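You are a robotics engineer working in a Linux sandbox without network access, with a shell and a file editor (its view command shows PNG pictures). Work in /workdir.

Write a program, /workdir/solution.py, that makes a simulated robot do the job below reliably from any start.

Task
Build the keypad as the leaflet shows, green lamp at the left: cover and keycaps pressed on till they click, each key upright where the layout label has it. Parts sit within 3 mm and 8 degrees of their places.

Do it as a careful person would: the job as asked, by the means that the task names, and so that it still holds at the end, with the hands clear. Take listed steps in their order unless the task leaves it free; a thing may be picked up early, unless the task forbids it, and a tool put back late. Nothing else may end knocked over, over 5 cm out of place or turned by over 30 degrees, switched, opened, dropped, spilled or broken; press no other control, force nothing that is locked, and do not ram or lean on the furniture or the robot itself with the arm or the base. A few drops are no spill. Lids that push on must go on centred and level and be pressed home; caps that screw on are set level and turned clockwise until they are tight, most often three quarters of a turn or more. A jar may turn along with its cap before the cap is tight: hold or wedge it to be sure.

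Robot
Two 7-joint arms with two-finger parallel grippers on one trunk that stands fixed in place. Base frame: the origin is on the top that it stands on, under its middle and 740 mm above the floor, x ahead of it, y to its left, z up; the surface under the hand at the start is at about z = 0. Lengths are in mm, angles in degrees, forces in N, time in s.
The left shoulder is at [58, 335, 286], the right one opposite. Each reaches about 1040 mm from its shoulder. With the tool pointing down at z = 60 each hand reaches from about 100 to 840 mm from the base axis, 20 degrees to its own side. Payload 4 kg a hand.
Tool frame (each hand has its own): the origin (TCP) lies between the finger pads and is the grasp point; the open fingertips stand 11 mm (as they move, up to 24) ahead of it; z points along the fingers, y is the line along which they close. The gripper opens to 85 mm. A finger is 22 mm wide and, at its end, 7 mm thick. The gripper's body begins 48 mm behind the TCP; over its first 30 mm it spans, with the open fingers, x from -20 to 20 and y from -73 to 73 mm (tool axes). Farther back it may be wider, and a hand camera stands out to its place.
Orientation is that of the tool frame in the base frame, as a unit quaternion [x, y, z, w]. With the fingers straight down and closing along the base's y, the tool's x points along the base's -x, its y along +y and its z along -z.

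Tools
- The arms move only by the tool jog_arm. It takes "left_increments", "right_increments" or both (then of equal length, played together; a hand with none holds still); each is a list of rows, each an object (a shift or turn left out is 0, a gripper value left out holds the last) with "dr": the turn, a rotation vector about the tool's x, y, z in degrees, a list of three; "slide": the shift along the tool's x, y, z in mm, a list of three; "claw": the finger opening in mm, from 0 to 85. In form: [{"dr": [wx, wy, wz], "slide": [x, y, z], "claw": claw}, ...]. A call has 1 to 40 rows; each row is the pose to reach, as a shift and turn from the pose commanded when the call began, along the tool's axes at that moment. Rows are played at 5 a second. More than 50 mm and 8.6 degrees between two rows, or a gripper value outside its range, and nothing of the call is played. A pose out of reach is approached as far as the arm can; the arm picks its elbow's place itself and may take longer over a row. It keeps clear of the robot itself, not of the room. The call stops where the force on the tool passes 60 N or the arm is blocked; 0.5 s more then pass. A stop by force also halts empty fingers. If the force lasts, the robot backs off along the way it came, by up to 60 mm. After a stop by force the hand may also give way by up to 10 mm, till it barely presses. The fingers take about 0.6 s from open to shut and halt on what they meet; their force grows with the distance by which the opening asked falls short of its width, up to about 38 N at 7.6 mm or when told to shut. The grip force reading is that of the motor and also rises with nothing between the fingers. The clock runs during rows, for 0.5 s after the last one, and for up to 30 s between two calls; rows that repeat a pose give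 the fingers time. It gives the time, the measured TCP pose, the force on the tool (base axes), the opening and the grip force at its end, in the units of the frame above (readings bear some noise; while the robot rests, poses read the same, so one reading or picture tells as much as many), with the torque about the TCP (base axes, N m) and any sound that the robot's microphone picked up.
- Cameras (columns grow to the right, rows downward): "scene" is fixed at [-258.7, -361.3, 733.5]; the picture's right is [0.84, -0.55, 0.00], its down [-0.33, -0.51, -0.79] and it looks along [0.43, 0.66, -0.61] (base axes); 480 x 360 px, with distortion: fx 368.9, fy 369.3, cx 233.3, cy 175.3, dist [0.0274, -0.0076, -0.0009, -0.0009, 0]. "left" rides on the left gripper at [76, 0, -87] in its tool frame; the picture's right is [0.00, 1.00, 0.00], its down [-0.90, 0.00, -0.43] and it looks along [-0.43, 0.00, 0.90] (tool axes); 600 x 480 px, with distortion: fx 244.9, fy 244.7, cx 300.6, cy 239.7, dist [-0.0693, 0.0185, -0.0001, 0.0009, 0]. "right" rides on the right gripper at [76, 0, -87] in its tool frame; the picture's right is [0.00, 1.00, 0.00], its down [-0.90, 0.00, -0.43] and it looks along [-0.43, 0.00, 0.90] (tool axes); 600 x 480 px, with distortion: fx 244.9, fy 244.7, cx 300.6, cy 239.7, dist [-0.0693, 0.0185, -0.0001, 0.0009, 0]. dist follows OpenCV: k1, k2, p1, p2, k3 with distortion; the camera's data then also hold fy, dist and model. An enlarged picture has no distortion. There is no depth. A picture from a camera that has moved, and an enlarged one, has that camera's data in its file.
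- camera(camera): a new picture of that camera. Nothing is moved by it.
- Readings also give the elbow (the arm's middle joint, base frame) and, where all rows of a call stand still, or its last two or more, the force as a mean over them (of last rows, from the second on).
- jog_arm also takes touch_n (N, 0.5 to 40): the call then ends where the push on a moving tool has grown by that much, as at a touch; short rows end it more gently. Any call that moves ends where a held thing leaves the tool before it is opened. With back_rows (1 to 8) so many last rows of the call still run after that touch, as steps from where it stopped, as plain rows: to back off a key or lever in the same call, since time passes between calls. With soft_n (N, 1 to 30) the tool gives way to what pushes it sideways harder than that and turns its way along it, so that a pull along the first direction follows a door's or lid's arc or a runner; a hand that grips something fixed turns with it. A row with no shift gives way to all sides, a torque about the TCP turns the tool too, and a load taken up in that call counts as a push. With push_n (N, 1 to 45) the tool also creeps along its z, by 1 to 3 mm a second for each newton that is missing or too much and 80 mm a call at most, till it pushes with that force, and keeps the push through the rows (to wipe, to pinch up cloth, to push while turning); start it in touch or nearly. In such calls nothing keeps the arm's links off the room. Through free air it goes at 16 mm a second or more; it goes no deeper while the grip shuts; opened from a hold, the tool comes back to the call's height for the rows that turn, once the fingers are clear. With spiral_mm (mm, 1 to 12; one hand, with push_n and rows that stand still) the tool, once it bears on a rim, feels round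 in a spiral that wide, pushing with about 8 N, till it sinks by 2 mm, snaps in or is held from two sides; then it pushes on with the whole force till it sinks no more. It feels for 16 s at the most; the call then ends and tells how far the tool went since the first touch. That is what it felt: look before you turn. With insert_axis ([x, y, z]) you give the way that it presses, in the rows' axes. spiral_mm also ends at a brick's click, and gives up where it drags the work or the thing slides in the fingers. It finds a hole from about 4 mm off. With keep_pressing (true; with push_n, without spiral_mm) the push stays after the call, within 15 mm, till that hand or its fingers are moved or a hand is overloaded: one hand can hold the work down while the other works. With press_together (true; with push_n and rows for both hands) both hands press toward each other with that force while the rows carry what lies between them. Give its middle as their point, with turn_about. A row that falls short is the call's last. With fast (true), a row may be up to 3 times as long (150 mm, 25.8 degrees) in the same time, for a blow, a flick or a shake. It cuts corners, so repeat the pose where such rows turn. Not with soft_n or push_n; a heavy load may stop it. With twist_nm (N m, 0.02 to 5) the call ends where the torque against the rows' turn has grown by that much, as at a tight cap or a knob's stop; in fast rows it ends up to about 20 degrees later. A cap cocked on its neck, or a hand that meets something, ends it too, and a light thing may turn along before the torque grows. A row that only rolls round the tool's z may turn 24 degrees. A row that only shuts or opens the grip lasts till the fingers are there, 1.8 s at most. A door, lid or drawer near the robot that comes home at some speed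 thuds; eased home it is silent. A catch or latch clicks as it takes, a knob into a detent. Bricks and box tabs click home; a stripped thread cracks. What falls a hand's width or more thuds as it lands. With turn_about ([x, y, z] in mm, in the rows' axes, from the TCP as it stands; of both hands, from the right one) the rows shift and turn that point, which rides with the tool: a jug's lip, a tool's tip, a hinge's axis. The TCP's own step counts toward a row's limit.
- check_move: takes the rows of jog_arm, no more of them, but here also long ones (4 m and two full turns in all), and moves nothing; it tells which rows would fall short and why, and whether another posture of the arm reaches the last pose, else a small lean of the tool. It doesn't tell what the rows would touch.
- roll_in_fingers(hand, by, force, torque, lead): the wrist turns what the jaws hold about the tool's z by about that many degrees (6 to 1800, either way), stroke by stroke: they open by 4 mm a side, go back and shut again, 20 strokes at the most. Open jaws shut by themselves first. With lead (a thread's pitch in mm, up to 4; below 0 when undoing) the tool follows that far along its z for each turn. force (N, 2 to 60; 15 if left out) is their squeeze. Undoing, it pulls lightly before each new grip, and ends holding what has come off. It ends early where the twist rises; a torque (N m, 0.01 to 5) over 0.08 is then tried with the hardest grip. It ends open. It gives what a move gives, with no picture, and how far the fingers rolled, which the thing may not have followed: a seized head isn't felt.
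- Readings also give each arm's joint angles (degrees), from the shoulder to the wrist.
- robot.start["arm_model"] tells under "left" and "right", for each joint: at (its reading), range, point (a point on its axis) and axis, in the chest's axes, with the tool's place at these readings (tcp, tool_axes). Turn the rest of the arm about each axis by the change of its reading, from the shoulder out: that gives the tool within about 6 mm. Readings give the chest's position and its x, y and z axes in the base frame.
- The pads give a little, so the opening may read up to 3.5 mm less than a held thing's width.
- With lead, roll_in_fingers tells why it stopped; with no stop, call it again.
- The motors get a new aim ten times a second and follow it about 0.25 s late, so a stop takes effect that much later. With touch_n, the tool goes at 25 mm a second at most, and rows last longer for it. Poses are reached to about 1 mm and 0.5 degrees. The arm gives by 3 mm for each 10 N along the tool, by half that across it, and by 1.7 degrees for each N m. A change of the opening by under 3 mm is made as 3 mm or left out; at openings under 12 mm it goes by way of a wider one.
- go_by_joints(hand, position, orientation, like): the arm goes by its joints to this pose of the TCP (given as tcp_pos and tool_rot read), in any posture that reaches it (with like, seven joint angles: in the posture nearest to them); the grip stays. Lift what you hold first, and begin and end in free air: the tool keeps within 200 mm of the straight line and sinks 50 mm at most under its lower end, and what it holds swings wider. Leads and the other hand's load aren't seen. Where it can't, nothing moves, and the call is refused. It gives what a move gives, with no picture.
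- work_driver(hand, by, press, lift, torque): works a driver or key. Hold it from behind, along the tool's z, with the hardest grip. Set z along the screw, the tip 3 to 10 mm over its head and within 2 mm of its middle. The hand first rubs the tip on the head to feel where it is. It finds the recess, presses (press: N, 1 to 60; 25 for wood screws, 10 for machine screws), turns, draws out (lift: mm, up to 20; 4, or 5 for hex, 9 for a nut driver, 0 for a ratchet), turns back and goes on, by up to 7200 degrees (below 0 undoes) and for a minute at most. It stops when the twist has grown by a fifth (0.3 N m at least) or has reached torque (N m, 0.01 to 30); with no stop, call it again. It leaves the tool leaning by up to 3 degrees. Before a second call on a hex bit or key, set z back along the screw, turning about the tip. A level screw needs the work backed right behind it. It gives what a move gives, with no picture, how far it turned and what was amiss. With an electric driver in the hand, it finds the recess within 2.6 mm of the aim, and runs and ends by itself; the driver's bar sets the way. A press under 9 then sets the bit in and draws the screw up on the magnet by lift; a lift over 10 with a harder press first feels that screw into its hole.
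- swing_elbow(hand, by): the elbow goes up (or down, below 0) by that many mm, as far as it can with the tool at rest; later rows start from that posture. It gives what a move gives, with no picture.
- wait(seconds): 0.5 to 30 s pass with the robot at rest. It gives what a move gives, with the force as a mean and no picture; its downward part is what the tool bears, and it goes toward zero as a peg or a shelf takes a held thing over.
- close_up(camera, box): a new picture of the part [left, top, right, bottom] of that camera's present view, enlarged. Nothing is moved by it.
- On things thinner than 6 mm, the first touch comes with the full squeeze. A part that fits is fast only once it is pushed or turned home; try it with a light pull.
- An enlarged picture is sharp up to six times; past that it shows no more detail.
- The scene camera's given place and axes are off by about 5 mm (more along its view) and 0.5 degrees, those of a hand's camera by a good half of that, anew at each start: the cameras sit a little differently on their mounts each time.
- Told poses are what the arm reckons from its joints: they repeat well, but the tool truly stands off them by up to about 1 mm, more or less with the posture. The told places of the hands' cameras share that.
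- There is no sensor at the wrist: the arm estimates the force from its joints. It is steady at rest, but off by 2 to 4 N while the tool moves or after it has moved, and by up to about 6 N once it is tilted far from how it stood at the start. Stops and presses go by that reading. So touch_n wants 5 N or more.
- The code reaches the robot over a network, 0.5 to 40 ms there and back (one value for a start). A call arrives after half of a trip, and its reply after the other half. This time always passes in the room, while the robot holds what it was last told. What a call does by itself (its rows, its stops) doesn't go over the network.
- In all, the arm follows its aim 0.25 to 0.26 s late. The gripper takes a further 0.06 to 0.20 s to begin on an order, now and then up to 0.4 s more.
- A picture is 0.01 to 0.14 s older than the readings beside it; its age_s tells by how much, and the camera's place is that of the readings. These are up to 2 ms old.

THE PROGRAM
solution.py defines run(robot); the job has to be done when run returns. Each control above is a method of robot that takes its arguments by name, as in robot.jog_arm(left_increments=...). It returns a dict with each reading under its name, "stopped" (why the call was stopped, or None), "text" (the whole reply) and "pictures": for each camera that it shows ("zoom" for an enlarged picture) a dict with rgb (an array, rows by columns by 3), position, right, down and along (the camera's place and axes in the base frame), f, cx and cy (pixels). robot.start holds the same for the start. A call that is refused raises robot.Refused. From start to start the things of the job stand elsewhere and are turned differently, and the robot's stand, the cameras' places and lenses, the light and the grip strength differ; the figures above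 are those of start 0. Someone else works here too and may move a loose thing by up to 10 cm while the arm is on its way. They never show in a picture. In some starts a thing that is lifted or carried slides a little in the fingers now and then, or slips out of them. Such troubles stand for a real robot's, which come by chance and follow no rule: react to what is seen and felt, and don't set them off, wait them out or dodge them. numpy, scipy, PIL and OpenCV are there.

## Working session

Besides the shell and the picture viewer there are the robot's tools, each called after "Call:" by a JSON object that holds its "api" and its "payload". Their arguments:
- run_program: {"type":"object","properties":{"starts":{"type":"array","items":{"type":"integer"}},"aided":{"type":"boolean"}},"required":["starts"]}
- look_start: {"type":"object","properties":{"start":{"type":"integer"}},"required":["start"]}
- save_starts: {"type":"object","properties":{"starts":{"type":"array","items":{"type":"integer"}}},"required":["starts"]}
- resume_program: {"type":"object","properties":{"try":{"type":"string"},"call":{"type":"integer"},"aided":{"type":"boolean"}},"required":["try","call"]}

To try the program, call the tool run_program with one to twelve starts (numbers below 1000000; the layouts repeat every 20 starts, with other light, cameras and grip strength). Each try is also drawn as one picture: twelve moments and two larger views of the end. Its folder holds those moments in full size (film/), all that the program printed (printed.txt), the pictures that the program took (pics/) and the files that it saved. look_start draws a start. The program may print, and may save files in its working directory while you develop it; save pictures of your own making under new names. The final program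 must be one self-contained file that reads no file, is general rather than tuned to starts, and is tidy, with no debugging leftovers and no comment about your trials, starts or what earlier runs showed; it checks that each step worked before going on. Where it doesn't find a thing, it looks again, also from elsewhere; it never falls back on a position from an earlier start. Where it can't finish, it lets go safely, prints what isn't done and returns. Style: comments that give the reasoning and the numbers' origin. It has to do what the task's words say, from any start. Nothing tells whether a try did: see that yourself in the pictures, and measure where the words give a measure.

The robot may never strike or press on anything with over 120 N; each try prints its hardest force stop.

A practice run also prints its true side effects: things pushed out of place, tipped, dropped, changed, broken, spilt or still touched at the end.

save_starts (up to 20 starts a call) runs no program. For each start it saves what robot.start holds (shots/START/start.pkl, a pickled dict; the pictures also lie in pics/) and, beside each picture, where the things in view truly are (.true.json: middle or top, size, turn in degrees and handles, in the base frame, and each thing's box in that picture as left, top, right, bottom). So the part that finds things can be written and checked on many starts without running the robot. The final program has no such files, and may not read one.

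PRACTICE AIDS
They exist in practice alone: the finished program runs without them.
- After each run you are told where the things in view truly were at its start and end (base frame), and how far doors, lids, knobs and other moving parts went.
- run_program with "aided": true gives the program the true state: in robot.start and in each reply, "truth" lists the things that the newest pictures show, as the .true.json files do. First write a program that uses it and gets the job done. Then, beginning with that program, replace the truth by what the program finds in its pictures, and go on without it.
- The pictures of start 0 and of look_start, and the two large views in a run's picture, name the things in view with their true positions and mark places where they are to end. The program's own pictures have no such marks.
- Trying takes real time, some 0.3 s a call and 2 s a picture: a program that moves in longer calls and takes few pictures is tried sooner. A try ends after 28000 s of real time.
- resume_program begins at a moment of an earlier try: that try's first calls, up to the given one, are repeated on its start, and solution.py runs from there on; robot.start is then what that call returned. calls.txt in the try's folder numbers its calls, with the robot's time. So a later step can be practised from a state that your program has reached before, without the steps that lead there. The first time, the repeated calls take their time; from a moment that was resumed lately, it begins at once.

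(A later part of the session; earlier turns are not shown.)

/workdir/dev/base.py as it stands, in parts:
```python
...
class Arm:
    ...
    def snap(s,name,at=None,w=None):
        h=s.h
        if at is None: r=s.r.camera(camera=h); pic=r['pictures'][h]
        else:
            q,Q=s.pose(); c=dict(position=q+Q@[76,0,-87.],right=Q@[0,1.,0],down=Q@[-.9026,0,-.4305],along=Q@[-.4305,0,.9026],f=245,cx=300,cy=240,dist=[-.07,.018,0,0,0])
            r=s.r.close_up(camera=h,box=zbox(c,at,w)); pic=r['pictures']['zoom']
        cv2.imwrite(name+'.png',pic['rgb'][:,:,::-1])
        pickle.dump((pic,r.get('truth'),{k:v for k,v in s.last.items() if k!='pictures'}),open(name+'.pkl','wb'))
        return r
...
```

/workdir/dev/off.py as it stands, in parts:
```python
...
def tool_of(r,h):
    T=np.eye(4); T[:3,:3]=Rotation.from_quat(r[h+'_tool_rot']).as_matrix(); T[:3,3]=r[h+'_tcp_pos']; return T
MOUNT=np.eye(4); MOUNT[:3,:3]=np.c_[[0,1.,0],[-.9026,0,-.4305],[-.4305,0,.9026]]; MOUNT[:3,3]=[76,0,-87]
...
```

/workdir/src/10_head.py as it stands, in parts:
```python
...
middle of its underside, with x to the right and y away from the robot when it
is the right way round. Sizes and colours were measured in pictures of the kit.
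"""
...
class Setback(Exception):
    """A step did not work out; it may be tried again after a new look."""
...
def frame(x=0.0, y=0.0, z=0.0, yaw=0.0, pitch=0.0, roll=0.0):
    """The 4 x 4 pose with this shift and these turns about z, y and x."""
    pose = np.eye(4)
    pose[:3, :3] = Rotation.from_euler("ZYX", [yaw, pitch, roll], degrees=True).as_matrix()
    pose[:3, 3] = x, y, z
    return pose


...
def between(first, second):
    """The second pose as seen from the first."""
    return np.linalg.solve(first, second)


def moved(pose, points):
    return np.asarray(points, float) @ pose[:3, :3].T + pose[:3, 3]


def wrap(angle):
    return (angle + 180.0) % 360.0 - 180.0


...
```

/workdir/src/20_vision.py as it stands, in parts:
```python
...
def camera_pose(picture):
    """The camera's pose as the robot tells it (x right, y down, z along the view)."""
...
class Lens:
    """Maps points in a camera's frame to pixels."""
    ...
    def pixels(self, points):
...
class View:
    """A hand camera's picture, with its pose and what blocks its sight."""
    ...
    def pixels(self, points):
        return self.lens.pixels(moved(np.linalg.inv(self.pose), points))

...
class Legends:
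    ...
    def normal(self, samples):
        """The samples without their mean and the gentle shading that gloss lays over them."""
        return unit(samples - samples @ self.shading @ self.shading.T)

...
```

View /workdir/tmp/v.png

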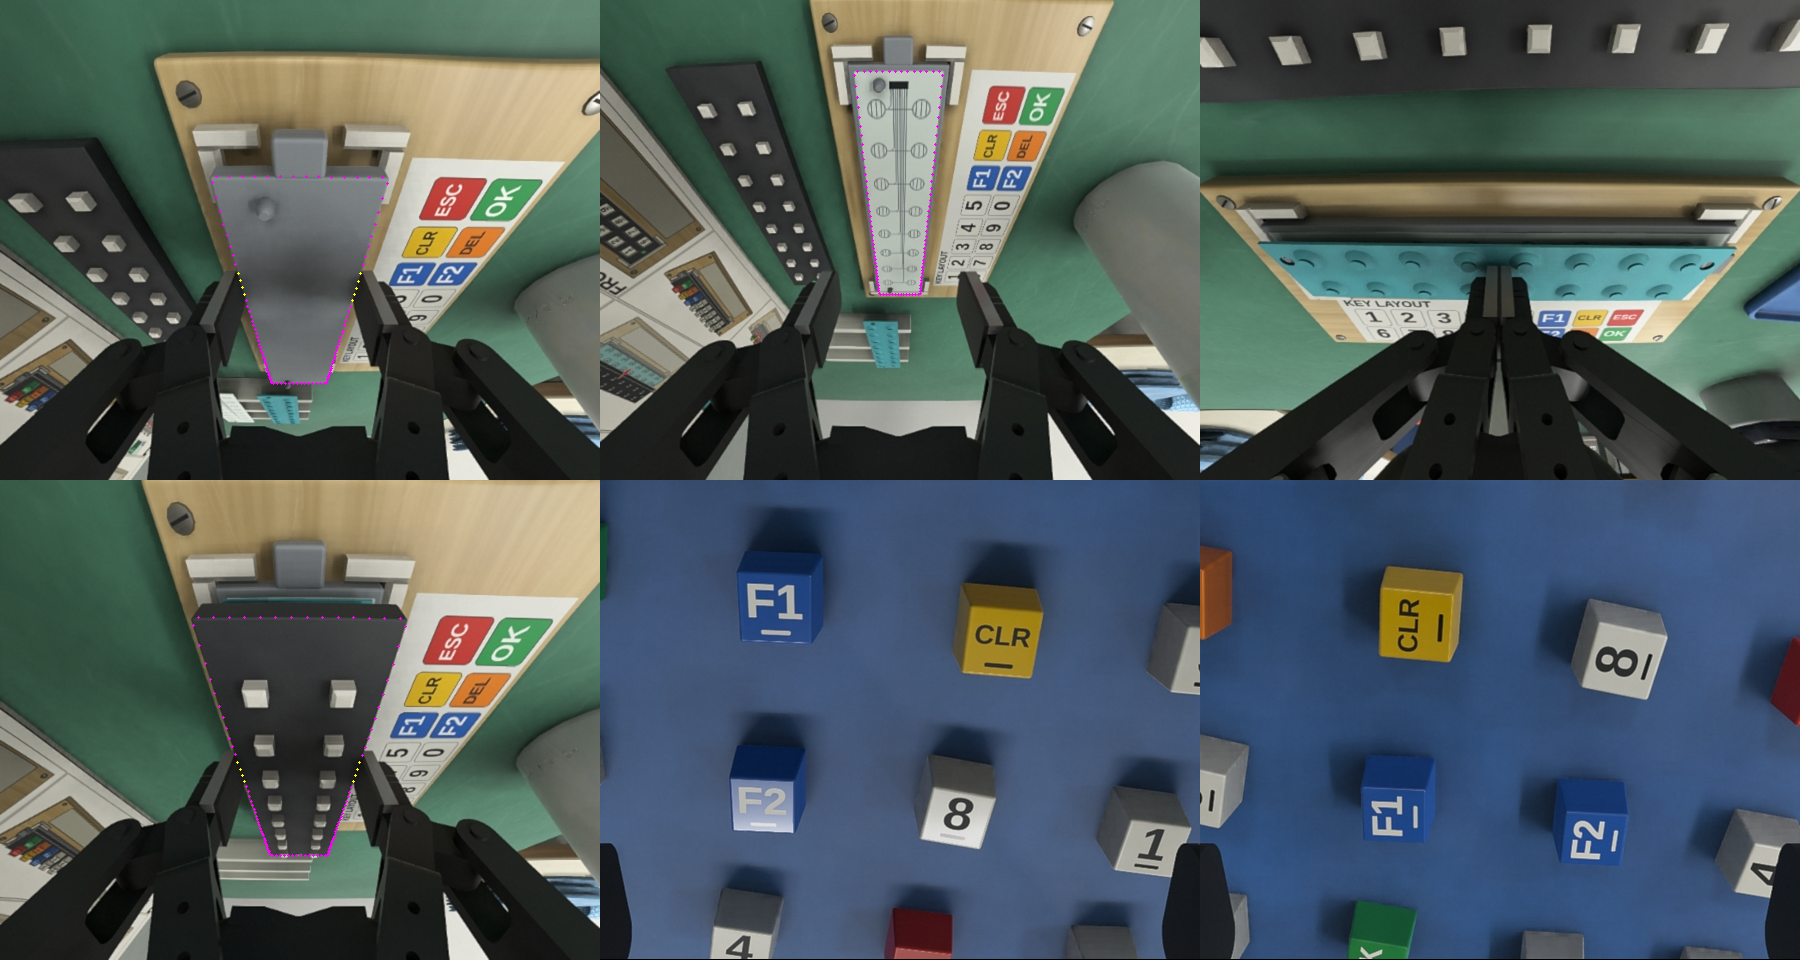

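```bash
cd /workdir && for r in 011 012 013 014 016; do echo == $r; sed -n '/^def run/,$p' runs/${r}_start0/solution.py | cut -c1-220; cut -c1-230 runs/${r}_start0/printed.txt | sed 's/aerr.*F /F /' | head -24; done; grep -h -i "snap" runs/02[0-5]_start0/printed.txt | cut -c1-200 | head -5
```

```text
== 011
def run(robot):
    print(robot.start.keys())
    L=Arm(robot,'left'); L.p=np.array([301.17,584.1,47.87]); L.a=np.array([-268.96,-22]); L.R=ori(L.a)
    for w in (46,43,40):
        L.go(claw=w,hold=3); L.snap('d%d'%w)
        if L.last['left_grasp_force']>10: break
    L.go(z=58,step=5); L.go(z=100); L.snap('up')
    L.go([340,400,100],-270)
    t=np.array([274.98,287.72,0])
    L.go(t+[0,0,100]); L.go(z=56,step=20,hold=1)
    for i in range(2):
        e=t-L.pose()[0]; L.go(L.p+[e[0],e[1],0],hold=1)
    L.snap('over')
    L.go(z=41.87,step=0.7,touch_n=6); L.snap('down')
    L.go(claw=58,hold=2); L.go(z=59,step=5); L.go(z=130); L.snap('done')
    L.go([384,339,150],-270,0,claw=70); L.go(z=70); r=L.snap('cov'); print([t for t in r['truth'] if 'cover' in t['name']])
dict_keys(['stopped', 'text', 'time', 'left_tcp_pos', 'left_tool_rot', 'left_force', 'left_moment', 'left_width', 'left_grasp_force', 'left_joint angles', 'left_elbow', 'right_tcp_pos', 'right_tool_rot', 'right_force', 'right_mome
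l go [301.17 584.1   47.87] [-268.96  -22.  ] -> [301.5 584.4  46.7] F [0.5, -0.1, 2.7] M [-0.11, -0.15, 0.09] w 46.4 0.8 t 71.9  
l go [301.17 584.1   47.87] [-268.96  -22.  ] -> [301.5 584.4  46.6] F [0.2, 0.2, 2.5] M [-0.09, -0.14, 0.04] w 43.2 0.4 t 73.5  
l go [301.17 584.1   47.87] [-268.96  -22.  ] -> [301.4 584.4  46.5] F [0.3, 0.0, 2.3] M [-0.06, -0.13, 0.04] w 40.0 0.2 t 75.0  
l go [301.17 584.1   58.  ] [-268.96  -22.  ] -> [301.5 584.8  57.2] F [-0.6, 0.4, 1.3] M [-0.16, 0.06, -0.28] w 39.6 0.0 t 76.2  
l go [301.17 584.1  100.  ] [-268.96  -22.  ] -> [301.1 584.5  98.8] F [-1.0, 0.7, 0.9] M [-0.29, -0.22, -0.12] w 39.6 0.0 t 76.9  
l go [340. 400. 100.] [-270.  -22.] -> [339.7 399.4  99.4] F [-1.2, 0.6, 1.5] M [-0.39, -0.09, 0.01] w 39.6 0.0 t 78.4  
l go [274.98 287.72 100.  ] [-270.  -22.] -> [274.4 287.8  99.3] F [-0.2, 0.6, 1.5] M [-0.07, 0.21, -0.12] w 39.6 0.0 t 79.5  
l go [274.98 287.72  56.  ] [-270.  -22.] -> [274.8 288.   55.1] F [-0.7, 1.1, 1.7] M [-0.14, -0.18, 0.21] w 39.6 0.0 t 80.8  
l go [275.16 287.44  56.  ] [-270.  -22.] -> [274.9 288.   55.3] F [-0.7, 1.0, 1.7] M [-0.12, -0.2, 0.19] w 39.6 0.1 t 81.7  
l go [275.24 287.16  56.  ] [-270.  -22.] -> [274.9 288.   55.3] F [-0.7, 1.0, 1.7] M [-0.12, -0.19, 0.21] w 39.6 0.1 t 82.6  
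l go [275.24 287.16  41.87] [-270.  -22.] -> [275.6 287.1  45.8] F [-2.2, 0.2, 2.0] M [-0.14, -0.14, 0.01] w 39.6 0.0 t 86.8 stopped in row 18 (left hand): the force on the tool changed by as muc 
l go [275.6 287.1  45.8] [-270.  -22.] -> [275.6 287.1  45.8] F [-2.2, 0.5, 1.0] M [-0.13, -0.14, 0.0] w 57.6 0.2 t 88.1  
l go [275.6 287.1  59. ] [-270.  -22.] -> [275.  287.   58.7] F [-1.1, 0.2, -0.4] M [-0.05, -0.19, -0.19] w 57.6 0.1 t 89.2  
l go [275.6 287.1 130. ] [-270.  -22.] -> [275.  287.3 129.7] F [-1.2, 1.1, 0.1] M [-0.43, -0.12, -0.07] w 57.6 0.1 t 90.3  
l go [384. 339. 150.] [-270.    0.] -> [383.3 339.7 149.6] F [-1.9, -0.3, 2.1] M [-0.03, -0.39, -0.03] w 70.7 0.1 t 91.7  
l go [384. 339.  70.] [-270.    0.] -> [383.2 338.8  69.3] F [-1.9, -0.1, 1.4] M [-0.06, -0.29, 0.14] w 70.7 0.1 t 92.6  
[{'name': 'keypad cover', 'centre': [384.0, 339.0, 8.0], 'size': [236.0, 56.0, 16.0], 'yaw': -89.0, 'tilt': 0, 'foot_top_z': [0.0, 16.0]}]
== 012
def run(robot):
    L=Arm(robot,'left'); L.p=np.array([301.17,584.1,47.87]); L.a=np.array([-268.96,-22]); L.R=ori(L.a)
    for w in (44,40,36,32,28,24,20,16):
        L.go(claw=w,hold=3,z=24+tip(w)*np.cos(np.radians(22))+4.1); L.snap('d%d'%w)
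        if L.last['left_grasp_force']>6: break
    L.go(z=60,step=5); L.snap('up0'); L.go(z=80); r=L.snap('up'); print([t for t in r['truth'] if 'dome' in t['name']])
    print(L.last['text'])
l go [301.17 584.1   48.39] [-268.96  -22.  ] -> [301.3 584.5  47.8] F [1.6, -0.4, 1.8] M [0.04, 0.05, 0.14] w 44.5 0.6 t 72.1  
l go [301.17 584.1   48.82] [-268.96  -22.  ] -> [301.3 584.5  47.8] F [1.6, -0.4, 2.4] M [-0.03, 0.08, 0.15] w 39.6 1.1 t 73.7  
l go [301.17 584.1   49.24] [-268.96  -22.  ] -> [301.4 584.8  48.7] F [0.6, 0.5, 1.7] M [-0.29, 0.05, 0.08] w 36.7 1.1 t 75.2  
l go [301.17 584.1   49.67] [-268.96  -22.  ] -> [301.4 584.8  48.7] F [0.5, 0.3, 1.9] M [-0.29, 0.05, 0.07] w 31.7 1.2 t 76.8  
l go [301.17 584.1   50.01] [-268.96  -22.  ] -> [301.4 584.7  48.8] F [0.6, 0.6, 2.5] M [-0.36, 0.06, 0.08] w 28.4 3.2 t 78.3  
l go [301.17 584.1   50.26] [-268.96  -22.  ] -> [301.4 584.6  49. ] F [0.9, 0.6, 3.0] M [-0.38, 0.05, 0.2] w 25.2 6.4 t 79.9  
l go [301.17 584.1   60.  ] [-268.96  -22.  ] -> [301.1 584.3  59.1] F [-0.6, 1.0, -1.0] M [0.01, -0.27, -0.13] w 25.2 6.7 t 80.8  
l go [301.17 584.1   80.  ] [-268.96  -22.  ] -> [300.9 584.7  79.2] F [-0.3, 1.0, -0.4] M [-0.01, 0.2, -0.17] w 25.2 6.5 t 81.5  
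[{'name': 'rubber dome sheet', 'centre': [300.0, 635.0, 61.0], 'size': [229.0, 49.0, 6.0], 'yaw': -89.0, 'tilt': 0, 'foot_top_z': [58.0, 64.0]}]
time: 81.5
left_tcp_pos: [300.9, 584.7, 79.2]
left_tool_rot: [0.7, -0.689, -0.134, -0.134]
left_force: [-0.3, 1.0, -0.4]
left_moment: [-0.01, 0.2, -0.17]
left_width: 25.2
left_grasp_force: 6.5
left_joint angles: [-79.3, 66.3, -86.9, 134.7, 87.7, 89.1, 34.7]
left_elbow: [120.0, 708.1, 461.1]
right_tcp_pos: [181.1, -659.0, 329.9]
right_tool_rot: [1.0, 0.001, 0.001, 0.0]
right_force: [0.9, -0.5, -1.1]
right_moment: [0.15, 0.12, 0.07]
right_width: 85.1
right_grasp_force: 0.1
== 013
def run(robot):
    L=Arm(robot,'left'); L.p=np.array([301.17,584.1,80]); L.a=np.array([-268.96,-22]); L.R=ori(L.a)
    L.go(z=100)
    L.go([340,400,100],-270)
    t=np.array([274.98,287.0,0])
    L.go(t+[0,0,100]); L.go(z=58,step=20,hold=1)
    for i in range(2):
        e=t-L.pose()[0]; L.go(L.p+[e[0],e[1],0],hold=1)
    L.snap('over')
    for z in (54,52,50,48):
        L.go(z=z,step=0.7,touch_n=6); r=L.snap('z%d'%z); print([t for t in r['truth'] if 'dome' in t['name']])
    L.go(z=44,step=0.7,touch_n=6); r=L.snap('down'); print([t for t in r['truth'] if 'dome' in t['name']])
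    L.go(z=L.p[2]+0.8,hold=1)
    L.go(claw=58,hold=2); r=L.snap('open'); print([t for t in r['truth'] if 'dome' in t['name']])
    L.go(z=59,step=5); L.go(z=130); L.snap('done')
l go [301.17 584.1  100.  ] [-268.96  -22.  ] -> [301.3 584.   99.8] F [0.0, 1.1, -0.1] M [-0.19, -0.05, 0.03] w 25.2 6.8 t 82.2  
l go [340. 400. 100.] [-270.  -22.] -> [339.9 400.1  99. ] F [-1.6, 0.9, 0.4] M [-0.4, -0.1, -0.12] w 25.2 6.6 t 83.8  
l go [274.98 287.   100.  ] [-270.  -22.] -> [274.6 287.4  99.6] F [-0.5, 0.6, 1.7] M [-0.19, 0.09, 0.06] w 25.2 5.6 t 84.9  
l go [274.98 287.    58.  ] [-270.  -22.] -> [275.  287.4  56.7] F [-1.6, 1.2, 3.0] M [-0.42, -0.22, 0.1] w 25.2 6.4 t 86.2  
l go [274.96 286.6   58.  ] [-270.  -22.] -> [274.6 286.7  56.8] F [-0.9, 2.2, 2.5] M [-0.43, -0.15, 0.12] w 25.2 7.2 t 87.1  
l go [275.34 286.9   58.  ] [-270.  -22.] -> [275.2 287.8  56.5] F [-2.0, 1.6, 2.4] M [-0.37, -0.37, -0.09] w 25.2 6.4 t 88.0  
l go [275.34 286.9   54.  ] [-270.  -22.] -> [275.2 287.8  52.8] F [-0.8, 1.3, 2.4] M [-0.35, -0.15, 0.14] w 25.2 6.7 t 89.8  
[{'name': 'rubber dome sheet', 'centre': [275.0, 338.0, 35.0], 'size': [229.0, 49.0, 6.0], 'yaw': -90.0, 'tilt': 0, 'foot_top_z': [32.0, 38.0]}]
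l go [275.34 286.9   52.  ] [-270.  -22.] -> [275.  286.7  51.2] F [1.0, 1.5, 1.3] M [-0.46, 0.05, 0.2] w 25.2 6.5 t 90.9  
[{'name': 'rubber dome sheet', 'centre': [275.0, 337.0, 33.0], 'size': [229.0, 49.0, 6.0], 'yaw': -90.0, 'tilt': 0, 'foot_top_z': [30.0, 37.0]}]
l go [275.34 286.9   50.  ] [-270.  -22.] -> [275.4 287.6  48.8] F [-0.6, -0.1, 1.6] M [-0.31, -0.04, -0.04] w 25.2 6.5 t 92.0  
[{'name': 'rubber dome sheet', 'centre': [276.0, 338.0, 31.0], 'size': [229.0, 49.0, 6.0], 'yaw': -90.0, 'tilt': 0, 'foot_top_z': [28.0, 34.0]}]
l go [275.34 286.9   48.  ] [-270.  -22.] -> [275.9 287.6  47.4] F [-0.7, -0.5, 3.0] M [-0.16, -0.05, 0.0] w 25.2 6.7 t 93.2  
[{'name': 'rubber dome sheet', 'centre': [276.0, 338.0, 29.0], 'size': [229.0, 49.0, 6.0], 'yaw': -90.0, 'tilt': 0, 'foot_top_z': [27.0, 32.0]}]
l go [275.34 286.9   44.  ] [-270.  -22.] -> [275.8 287.5  47.3] F [-1.5, -1.2, 4.0] M [-0.09, -0.36, -0.18] w 23.9 12.1 t 94.9 stopped in row 6 (left hand): the force on the tool changed by as much 
[{'name': 'rubber dome sheet', 'centre': [276.0, 338.0, 29.0], 'size': [229.0, 49.0, 6.0], 'yaw': -90.0, 'tilt': 3, 'foot_top_z': [25.0, 33.0]}]
l go [275.8 287.5  48.1] [-270.  -22.] -> [281.6 287.5  53.3] F [13.7, 1.9, 16.9] M [-0.24, -0.21, -0.2] w 28.4 20.4 t 96.3  
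l go [275.8 287.5  48.1] [-270.  -22.] -> [283.4 287.4  56.7] F [-1.2, 1.1, 0.0] M [-0.07, -0.32, -0.16] w 58.0 0.2 t 99.1  
[{'name': 'rubber dome sheet', 'centre': [273.0, 338.0, 33.0], 'size': [229.0, 49.0, 6.0], 'yaw': -90.0, 'tilt': 22, 'foot_top_z': [21.0, 44.0]}]
l go [275.8 287.5  59. ] [-270.  -22.] -> [274.7 288.   58.8] F [0.1, 0.1, 1.0] M [-0.22, -0.08, 0.16] w 58.0 0.0 t 100.3  
l go [275.8 287.5 130. ] [-270.  -22.] -> [275.  288.  129.2] F [-0.2, 0.5, -0.3] M [0.01, -0.05, -0.16] w 58.0 0.0 t 101.2  
== 014
def run(robot):
    L=Arm(robot,'left'); L.p=np.array([301.17,584.1,47.87]); L.a=np.array([-268.96,-22]); L.R=ori(L.a)
    L.go(z=46.8,hold=1)
    L.go(claw=24,hold=4)
    L.go(z=60,step=5); L.go(z=100)
    L.go([340,400,100],-270)
    t=np.array([274.98,287.0,0])
    L.go(t+[0,0,100]); L.go(z=58,step=20,hold=1)
    for i in range(2):
        e=t-L.pose()[0]; L.go(L.p+[e[0],e[1],0],hold=1)
    print(dome(L.snap('over')))
    L.go(z=44,step=0.7,touch_n=5); print(dome(L.snap('down')))
    z0=L.p[2]+1.0
    for w in (30,35,40,45,49,53,58):
        L.go(z=z0-(23.9-tip(min(w,49)))*0.93,claw=w,hold=1); print(dome(L.snap('w%d'%w)))
    L.go(z=59,step=5); L.go(z=130); L.snap('done')
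l go [301.17 584.1   46.8 ] [-268.96  -22.  ] -> [301.2 584.4  45.7] F [1.7, -0.1, 3.0] M [-0.09, 0.06, 0.25] w 64.1 0.1 t 71.3  
l go [301.17 584.1   46.8 ] [-268.96  -22.  ] -> [301.4 584.6  46.2] F [0.3, 0.0, 4.7] M [-0.24, 0.07, 0.04] w 25.9 5.5 t 73.2  
l go [301.17 584.1   60.  ] [-268.96  -22.  ] -> [301.2 584.5  58.8] F [-0.1, 0.0, -0.4] M [-0.12, 0.06, -0.11] w 25.9 4.3 t 74.3  
l go [301.17 584.1  100.  ] [-268.96  -22.  ] -> [301. 584.  99.] F [0.2, 0.8, 0.1] M [-0.31, 0.06, -0.09] w 25.9 5.4 t 75.0  
l go [340. 400. 100.] [-270.  -22.] -> [339.8 399.2  99.1] F [-1.6, 1.8, 1.5] M [-0.52, -0.21, 0.1] w 25.9 5.2 t 76.7  
l go [274.98 287.   100.  ] [-270.  -22.] -> [274.5 287.4  99.1] F [0.3, 1.4, 1.3] M [-0.3, 0.11, 0.01] w 25.9 5.2 t 77.8  
l go [274.98 287.    58.  ] [-270.  -22.] -> [274.6 287.4  57.1] F [-1.1, -0.3, 2.5] M [-0.07, -0.33, 0.24] w 25.9 5.3 t 79.2  
l go [275.36 286.6   58.  ] [-270.  -22.] -> [275.5 287.   57.1] F [-1.8, -0.4, 1.1] M [-0.21, -0.3, 0.26] w 25.9 5.6 t 80.0  
l go [274.84 286.6   58.  ] [-270.  -22.] -> [274.5 287.5  57. ] F [-0.6, -0.3, 0.2] M [-0.01, -0.3, 0.18] w 25.9 5.7 t 81.0  
[([275.0, 338.0, 41.0], -90.0, 0, [38.0, 44.0])]
l go [274.84 286.6   44.  ] [-270.  -22.] -> [274.9 286.5  47.2] F [-1.0, -0.5, 1.7] M [-0.18, -0.27, 0.03] w 22.9 29.4 t 84.8 stopped in row 17 (left hand): the force on the tool changed by as muc 
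[([275.0, 337.0, 31.0], -90.0, 0, [28.0, 34.0])]
l go [274.9  286.5   47.83] [-270.  -22.] -> [274.9 286.5  47.1] F [-0.8, -0.2, 1.8] M [-0.21, -0.26, 0.05] w 30.8 1.7 t 86.0  
[([274.0, 337.0, 27.0], -90.0, 13, [19.0, 35.0])]
l go [274.9  286.5   47.29] [-270.  -22.] -> [274.9 286.5  47.1] F [-0.9, -0.5, 2.2] M [-0.14, -0.29, 0.04] w 35.6 0.8 t 87.1  
[([274.0, 337.0, 27.0], -90.0, 11, [20.0, 35.0])]
l go [274.9  286.5   46.75] [-270.  -22.] -> [275.5 286.9  47.7] F [2.0, 0.0, 4.8] M [-0.07, -0.25, -0.01] w 40.9 4.3 t 88.3  
[([273.0, 337.0, 27.0], -90.0, 9, [21.0, 34.0])]
l go [274.9  286.5   46.21] [-270.  -22.] -> [274.6 286.8  46.5] F [-0.4, 0.6, 3.8] M [-0.25, -0.12, 0.19] w 45.2 0.0 t 89.9  
[([272.0, 338.0, 27.0], -90.0, 9, [21.0, 34.0])]
l go [274.9  286.5   45.78] [-270.  -22.] -> [274.5 286.6  45.7] F [0.1, 0.3, 3.4] M [-0.28, 0.04, 0.23] w 49.1 0.2 t 91.0  
[([272.0, 338.0, 27.0], -90.0, 9, [21.0, 34.0])]
l go [274.9  286.5   45.78] [-270.  -22.] -> [274.5 286.6  45.7] F [0.1, 0.5, 2.6] M [-0.27, 0.02, 0.23] w 53.3 0.0 t 92.2  
[([272.0, 339.0, 27.0], -90.0, 8, [21.0, 34.0])]
== 016
def run(robot):
    L=Arm(robot,'left'); L.p=np.array([301.17,584.1,47.87]); L.a=np.array([-268.96,-22]); L.R=ori(L.a)
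    L.go(z=90)
    c=np.array([300.5,634.47,0]); O=Rz(-88.96)
    L.go(c+O@[0,13.5,90],-178.96,0,claw=0)
    L.go(c+O@[13.5,13.5,64],hold=1); L.snap('a',c+[0,0,30],200)
    L.go(z=50,step=0.7,touch_n=5); print('tip z',L.pose()[0][2]-24.2)
    L.go(z=70); L.go(c+O@[0,13.5,70],claw=44); L.go(z=59,hold=1)
    L.go(z=47,step=0.7,touch_n=5); print('tip z',L.pose()[0][2]-tip(44))
    L.snap('b',c+[0,0,30],200)
    L.go(z=L.p[2]+2.0,hold=1)
    L.go(claw=26,hold=4); L.snap('c',c+[0,0,30],200)
    L.go(z=75,step=5); print(dome(L.snap('d')))
l go [301.17 584.1   90.  ] [-268.96  -22.  ] -> [301.3 584.5  89.5] F [0.3, -0.2, 1.0] M [-0.09, 0.04, -0.02] w 64.4 0.1 t 71.1  
l go [314.   634.72  90.  ] [-178.96    0.  ] -> [314.2 635.2  88.5] F [-1.1, -3.5, 1.4] M [0.51, -0.03, -0.04] w 0.0 30.6 t 74.0  
l go [314.24 621.22  64.  ] [-178.96    0.  ] -> [313.9 621.1  63.2] F [-1.0, 2.0, 2.4] M [-0.25, -0.3, 0.02] w 0.0 29.6 t 74.9  
l go [314.24 621.22  50.  ] [-178.96    0.  ] -> [314.1 621.7  57.3] F [-0.7, -0.7, 3.1] M [-0.09, -0.06, 0.2] w 0.0 30.1 t 77.7 stopped in row 11 (left hand): the force on the tool changed by as muc 
tip z 33.099999999999994
l go [314.1 621.7  70. ] [-178.96    0.  ] -> [314.2 621.4  70. ] F [-1.5, -2.1, 1.3] M [0.13, -0.27, -0.17] w 0.0 31.2 t 78.4  
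l go [314.   634.72  70.  ] [-178.96    0.  ] -> [313.7 634.6  69.9] F [-2.5, -3.5, 1.8] M [0.43, -0.51, 0.05] w 44.5 0.0 t 79.6  
l go [314.   634.72  59.  ] [-178.96    0.  ] -> [313.6 634.4  59.1] F [-1.2, -1.6, 3.1] M [0.1, -0.1, 0.18] w 44.5 0.1 t 80.5  
l go [314.   634.72  47.  ] [-178.96    0.  ] -> [314.6 634.6  51.3] F [-0.7, 0.6, 2.8] M [-0.12, 0.07, 0.09] w 44.5 0.1 t 84.2 stopped in row 16 (left hand): the force on the tool changed by as muc 
tip z 29.421052631578945
l go [314.6 634.6  53.3] [-178.96    0.  ] -> [314.5 634.3  52.8] F [-0.6, 0.3, 2.0] M [-0.12, -0.01, 0.1] w 44.5 0.1 t 85.2  
l go [314.6 634.6  53.3] [-178.96    0.  ] -> [315.2 634.4  57.3] F [-2.0, -1.8, 8.6] M [-0.1, -0.23, -0.02] w 26.8 0.2 t 87.0  
l go [314.6 634.6  75. ] [-178.96    0.  ] -> [314.4 634.9  74.8] F [-0.5, -1.4, 0.8] M [0.09, 0.11, 0.01] w 26.5 0.0 t 88.6  
[([300.0, 635.0, 31.0], -89.0, 0, [28.0, 34.0])]
l go [272.4 337.5  51. ] [-180.  -15.] -> [272.8 337.1  56.1] aerr [0.13 0.06 0.1 ] F [-2.4, -1.6, 16.5] M [0.16, -0.02, 0.02] w 0.0 27.8 t 129.8  ['heard: snap']
6 [276.4, 336.8, 55.5] 17.2 ['heard: snap']
8 [293.0, 431.4, 60.1] [0.1, -1.6, 13.9] 17.3 37.4 snap 
6 [285.3, 404.7, 70.2] [-2.5, -2.3, 16.2] 0.0 27.5 snap 
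7 [272.9, 338.5, 55.3] [-2.5, -0.9, 20.7] snap 
```

```bash
cd /workdir && cat > src/30_hand.py <<'E'
# -------------------------------------------------------------------- moving
#
# An "aim" is x, y, z of the TCP, the hand's yaw and its pitch. At yaw 0 the
# camera is on the robot's side of the hand; a pitch below 0 leans the wrist
# toward the camera's side. The yaw is not wrapped, as the wrist has its stops.

UPPER_ARM, FOREARM, WRIST_TO_TCP = 421.0, 314.5, 309.5      # from the arm model
POSTS = np.array([[60, 330, 55], [60, -330, 55], [10, 0, 60]])  # x, y, radius: columns, mast
# Balls (x, y, z, radius in the tool's frame) round fingers, knuckles, camera and wrist.
HAND_BALLS = np.array([[0, 25, 0, 20], [0, -25, 0, 20], [0, 42, -62, 30], [0, -42, -62, 30],
                       [76, 0, -100, 32], [0, 0, -160, 50], [0, 0, -300, 65]], float)
CAMERA_MOUNT = frame(76, 0, -87, pitch=-25.5) @ frame(yaw=90)   # from the robot's description
LEAFLET_TOP = 275.0
FREE_HEIGHT = 90.0      # TCP height at which open fingers clear the keypad by 15 mm


def tool_axes(yaw, pitch):
    """The tool's rotation matrices for arrays of yaw and pitch."""
    cy, sy, cp, sp = (f(np.radians(angle)) for angle in (yaw, pitch) for f in (np.cos, np.sin))
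    return np.stack([np.stack([-cp * cy, -sy, -sp * cy], axis=-1),
                     np.stack([-cp * sy, cy, -sp * sy], axis=-1),
                     np.stack([sp, 0 * sp, -cp], axis=-1)], axis=-2)


def tool_at(aim):
    tool = frame(*aim[:3])
    tool[:3, :3] = tool_axes(aim[3], aim[4])
    return tool


def aim_for(tool, near_yaw):
    """The aim for a tool pose; of the yaws that mean the same, the one nearest to near_yaw."""
    yaw = np.degrees(np.arctan2(-tool[0, 1], tool[1, 1]))
    return np.r_[tool[:3, 3], near_yaw + wrap(yaw - near_yaw),
                 np.degrees(np.arctan2(tool[2, 0], -tool[2, 2]))]


def raised(aim, by):
    return aim + (0, 0, by, 0, 0)


class Link:
    """The robot with its newest readings and all that it has heard."""

    def __init__(self, robot):
        self.robot, self.readings, self.sounds = robot, robot.start, []

    def call(self, control, **arguments):
        try:
            reply = getattr(self.robot, control)(**arguments)
        except self.robot.Refused as refusal:
            raise Setback(f"{control} was refused: {refusal}") from None
        if "left_tcp_pos" in reply:
            self.readings = reply
        self.sounds += str(reply.get("heard") or "").replace(",", " ").split()
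        return reply


class Hand:
    def __init__(self, link, side):
        self.link, self.side = link, side
        self.sign = 1 if side == "left" else -1
        self.shoulder = np.array([60.0, 330.0 * self.sign, 286.0])
        self.lens = Lens(link.call("camera", camera=side)["pictures"][side])
        self.mount_error, self.gain = np.eye(4), np.ones(3)
        self.jig = None         # as this arm finds it: each stands up to 1 mm off its readings
        self.leaflet = 380.0    # x from which on tall things may stand
        self.load = np.zeros((0, 4))    # balls round what it holds
        self.random = np.random.default_rng(0)

    def reading(self, name):
        return self.link.readings[f"{self.side}_{name}"]

    @property
    def tool(self):
        tool = frame(*self.reading("tcp_pos"))
        tool[:3, :3] = Rotation.from_quat(self.reading("tool_rot")).as_matrix()
        return tool

    @property
    def aim(self):
        # The last joint is at 0 when the camera points away from the shoulder.
        x, y, _ = self.reading("tcp_pos") - self.shoulder
        heading = np.degrees(np.arctan2(y, x))
        return aim_for(self.tool, heading - 180 - self.sign * self.reading("joint angles")[6])

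    # --- planning

    def margins(self, aims, load=None):
        """For each aim, the room (about in mm) that is left to each of the arm's limits."""
        axes = tool_axes(aims[..., 3], aims[..., 4])
        across, fingers = axes[..., 1], axes[..., 2]
        wrist = aims[..., :3] - WRIST_TO_TCP * fingers - self.shoulder
        span, flat = np.linalg.norm(wrist, axis=-1), np.linalg.norm(wrist[..., :2], axis=-1)

        # The wrist's joints with the elbow up: the bend stops at 117, the twist at 175 degrees.
        heading = np.arctan2(wrist[..., 1], wrist[..., 0])
        slope = np.arctan2(wrist[..., 2], flat) - np.arccos(np.clip(
            (span ** 2 + FOREARM ** 2 - UPPER_ARM ** 2) / (2 * span * FOREARM), -1, 1))
        forearm = np.stack([np.cos(slope) * np.cos(heading), np.cos(slope) * np.sin(heading),
                            np.sin(slope)], axis=-1)
        bend = np.degrees(np.arccos(np.clip((forearm * fingers).sum(axis=-1), -1, 1)))
        hinge = np.cross(forearm, fingers)
        twist = np.degrees(np.arctan2((np.cross(across, hinge) * fingers).sum(axis=-1),
                                      (hinge * across).sum(axis=-1)))
        upright = aims[..., 3] - np.degrees(heading)
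        twist = np.maximum(abs(upright + 180), abs(upright + wrap(twist - upright) + 180))

        # The arm must pass the mast, and hand and load the posts and the leaflet,
        # which leans back by 1 in 2.
        mast = POSTS[2, :2] - self.shoulder[:2]
        share = np.clip(wrist[..., :2] @ mast / flat ** 2, 0, 1)[..., None]
        to_mast = np.linalg.norm(share * wrist[..., :2] - mast, axis=-1)
        balls = np.vstack([HAND_BALLS, self.load if load is None else load])
        x, y, z = np.moveaxis(aims[..., :3, None] + axes @ balls[:, :3].T, -2, 0)
        to_posts = [(np.hypot(x - px, y - py) - radius - balls[:, 3]).min(axis=-1)
                    for px, py, radius in POSTS]
        to_leaflet = np.maximum(0.89 * (self.leaflet + 0.5 * z - x), z - LEAFLET_TOP) - balls[:, 3]
        # The wrist reaches 235 to 730 mm from the shoulder.
        return np.stack([span - 255, 712 - span, 3 * (110 - bend), 2 * (160 - twist), to_mast - 90,
                         *to_posts, to_leaflet.min(axis=-1)], axis=-1)

    def effort(self, start, aims):
        """About the number of rows that it takes to get there."""
        way = aims - start
        return np.hypot(np.linalg.norm(way[..., :3], axis=-1) / 45,
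                        np.linalg.norm(way[..., 3:], axis=-1) / 8)

    def route(self, start, goal, load=None):
        """The straight way if it is free, else the shortest of many ways with a bend or two.

        A loaded hand keeps its pitch, so that the load stays level. Where an end
        is already close to a limit, the way may come just as close to it.
        """
        load = self.load if load is None else load
        floor = np.minimum(self.margins(np.array([start, goal]), load).min(axis=0) - 2, 0)
        scatter = np.array([130, 130, 0, 50, 0 if len(load) else 12])
        for bends, tries in ((0, 1), (1, 300), (2, 1200)):
            ways = np.tile(np.linspace(start, goal, bends + 2), (tries, 1, 1))
            ways[:, 1:-1] += (self.random.normal(size=(tries, bends, 5)) * scatter
                              * self.random.uniform(0.1, 1.3, size=(tries, 1, 1)))
            samples = np.linspace(ways[:, :-1], ways[:, 1:], 18)
            free = ((self.margins(samples, load) >= floor).all(axis=(0, 2, 3))
                    & (abs(ways[..., 4]) < 40).all(axis=1))
            if free.any():
                return min(ways[free], key=lambda way: self.effort(way[:-1], way[1:]).sum())
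        return None

    def vantage(self, points, distance, unlike=()):
        """An aim from which the camera sees all these points past the fingers, or None.

        It looks as straight down as it can, from another side than the aims in `unlike`.
        """
        yaw, pitch, far = (a.ravel() for a in np.meshgrid(
            np.arange(-480.0, 120, 15), [10.0, -3, 22, -16], distance * np.array([1, 1.2, 1.5])))
        axes = tool_axes(yaw, pitch)
        # The part of the picture that is free of the fingers is 16 degrees above its middle.
        sight = axes @ (-np.sin(np.radians(9.5)), 0, np.cos(np.radians(9.5)))
        eye = points.mean(axis=0) - far[:, None] * sight
        aims = np.c_[eye - axes @ CAMERA_MOUNT[:3, 3], yaw, pitch]
        x, y, z = np.moveaxis((points - eye[:, None]) @ axes @ CAMERA_MOUNT[:3, :3], -1, 0)
        seen = ((abs(x) < 1.1 * z) & (y > -0.92 * z) & (y < 0.12 * z)).all(axis=1)
        room = self.margins(aims).min(axis=-1)
        cost = (self.effort(self.aim, aims) + 0.8 * abs(pitch - 10) + 60 * far / distance
                + 0.3 * np.clip(40 - room, 0, None))
        for other in unlike:
            cost += 90 * np.exp(-(wrap(yaw - other[3]) / 70) ** 2 - ((pitch - other[4]) / 40) ** 2)
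        cost[~seen | (room < 0) | (aims[:, 2] < FREE_HEIGHT)] = np.inf
        return aims[cost.argmin()] if np.isfinite(cost.min()) else None

    # --- acting

    def jog(self, rows, **guard):
        """Plays the rows; False if they ended at the touch that was asked for."""
        reply = self.link.call("jog_arm", **{f"{self.side}_increments": rows}, **guard)
        if reply["stopped"] and not (guard and "changed by" in reply["stopped"]):
            raise Setback(reply["stopped"])
        return not reply["stopped"]

    def go(self, *aims, claw=None, step=45.0):
        """Goes through these aims in straight lines and comes to rest.

        Rows count from the pose last commanded. Taking the measured pose for
        that makes every call correct what the last one missed.
        """
        way, last = [], self.aim
        for aim in aims:
            count = max(np.linalg.norm((aim - last)[:3]) / step, np.linalg.norm((aim - last)[3:]) / 8)
            way += list(np.linspace(last, aim, int(count) + 2)[1:])
            last = aim
        way.append(last)
        for first in range(0, len(way), 40):
            rows, tool = [], self.tool
            if first and abs(self.aim - way[first - 1]).max() > 3:
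                raise Setback(f"the {self.side} arm fell short of its way")
            for aim in way[first:first + 40]:
                shift = between(tool, tool_at(aim))
                turn = Rotation.from_matrix(shift[:3, :3]).as_rotvec(degrees=True)
                rows.append({"slide": shift[:3, 3].tolist(), "dr": turn.tolist(),
                             **({} if claw is None else {"claw": claw})})
            self.jog(rows)
        if np.abs(self.aim - last).max() > 6:
            raise Setback(f"the {self.side} arm fell short of its aim")

    def settle(self, aim):
        """Goes to a nearby aim, and corrects for the joints' friction, which leaves up to 1 mm."""
        for _ in range(4):
            self.go(aim, step=15)
            if (abs(self.aim - aim) <= (0.35, 0.35, 0.6, 0.15, 0.3)).all():
                return

    def lift(self, by, step=15.0, **guard):
        """Straight up or down from the pose commanded; False if it ended at a touch."""
        count = min(int(abs(by) / step) + 1, 39)
        heights = [*np.linspace(0, by, count + 1)[1:], by]
        return self.jog([{"slide": (self.tool[2, :3] * z).tolist()} for z in heights], **guard)

    def feel_down(self, depth, step=0.7):
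        """Down by this much, or till it touches; True if it did.

        The arm follows 0.25 s late, so at 0.7 mm a row it pushes 3 N further than it felt.
        """
        return not self.lift(-depth, step, touch_n=6)

    def claw(self, opening):
        self.jog([{"claw": opening}] * 2)

    def travel(self, goal, height=FREE_HEIGHT, claw=None):
        """Up to this height if below it, over to the goal, and down to it."""
        start, end = self.aim, goal.copy()
        start[2], end[2] = max(start[2], height), max(end[2], height)
        way = self.route(start, end)
        if way is None:
            raise Setback(f"there is no free way for the {self.side} arm")
        self.go(*way, goal, claw=claw)

    def park(self):
        """Beside its shoulder, above all on the table and out of the other arm's way."""
        self.travel(np.array([180.0, 660.0 * self.sign, 330.0, -180.0, 0.0]), 330, claw=85)

    def picture(self, points=None):
        """A picture, enlarged round these points if there are any."""
        tool, opening = self.tool, self.reading("width")
        if points is None:
            picture = self.link.call("camera", camera=self.side)["pictures"][self.side]
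        else:
            uv = self.lens.pixels(moved(np.linalg.inv(tool @ CAMERA_MOUNT @ self.mount_error), points))
            uv = np.clip(uv, 0, self.lens.size)
            # Up to six times, with 12 px to spare and in the picture's own shape.
            size = self.lens.size * np.clip(((np.ptp(uv, axis=0) + 24) / self.lens.size).max(), 1 / 6, 1)
            corner = np.clip((uv.min(axis=0) + uv.max(axis=0) - size) / 2, 0, self.lens.size - size)
            box = [int(edge) for edge in (*corner, *(corner + size))]
            picture = self.link.call("close_up", camera=self.side, box=box)["pictures"]["zoom"]
        return View(picture, self.mount_error, self.gain, tool, opening)


E
python3 - <<'E'
import sys; sys.path.insert(0,'/workdir/dev')
import off
from off import *
print(CAMERA_MOUNT, MOUNT)
s=pickle.load(open('/workdir/shots/0/start.pkl','rb'))
print(between(tool_of(s,'left'),camera_pose(s['pictures']['left'])))
E
grep -h "stopped in row" runs/*/printed.txt | cut -c1-400 | sed 's/.*stopped in/stopped in/' | sort | uniq -c | sort -rn | head -5
```

```text
[[  0.    -0.9   -0.43  76.  ]
 [  1.     0.     0.     0.  ]
 [  0.    -0.43   0.9  -87.  ]
 [  0.     0.     0.     1.  ]] [[  0.    -0.9   -0.43  76.  ]
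 [  1.     0.     0.     0.  ]
 [  0.    -0.43   0.9  -87.  ]
 [  0.     0.     0.     1.  ]]
[[ -0.    -0.9   -0.43  76.5 ]
 [  1.    -0.     0.     0.1 ]
 [ -0.    -0.43   0.9  -86.4 ]
 [  0.     0.     0.     1.  ]]
      2 stopped in row 21 (left hand): the force on the tool changed by as muc 
      2 stopped in row 13 (l
      1 stopped in row 8 (le 288.8
      1 stopped in row 8 (le 284.5
      1 stopped in row 8 (le 280.0
```

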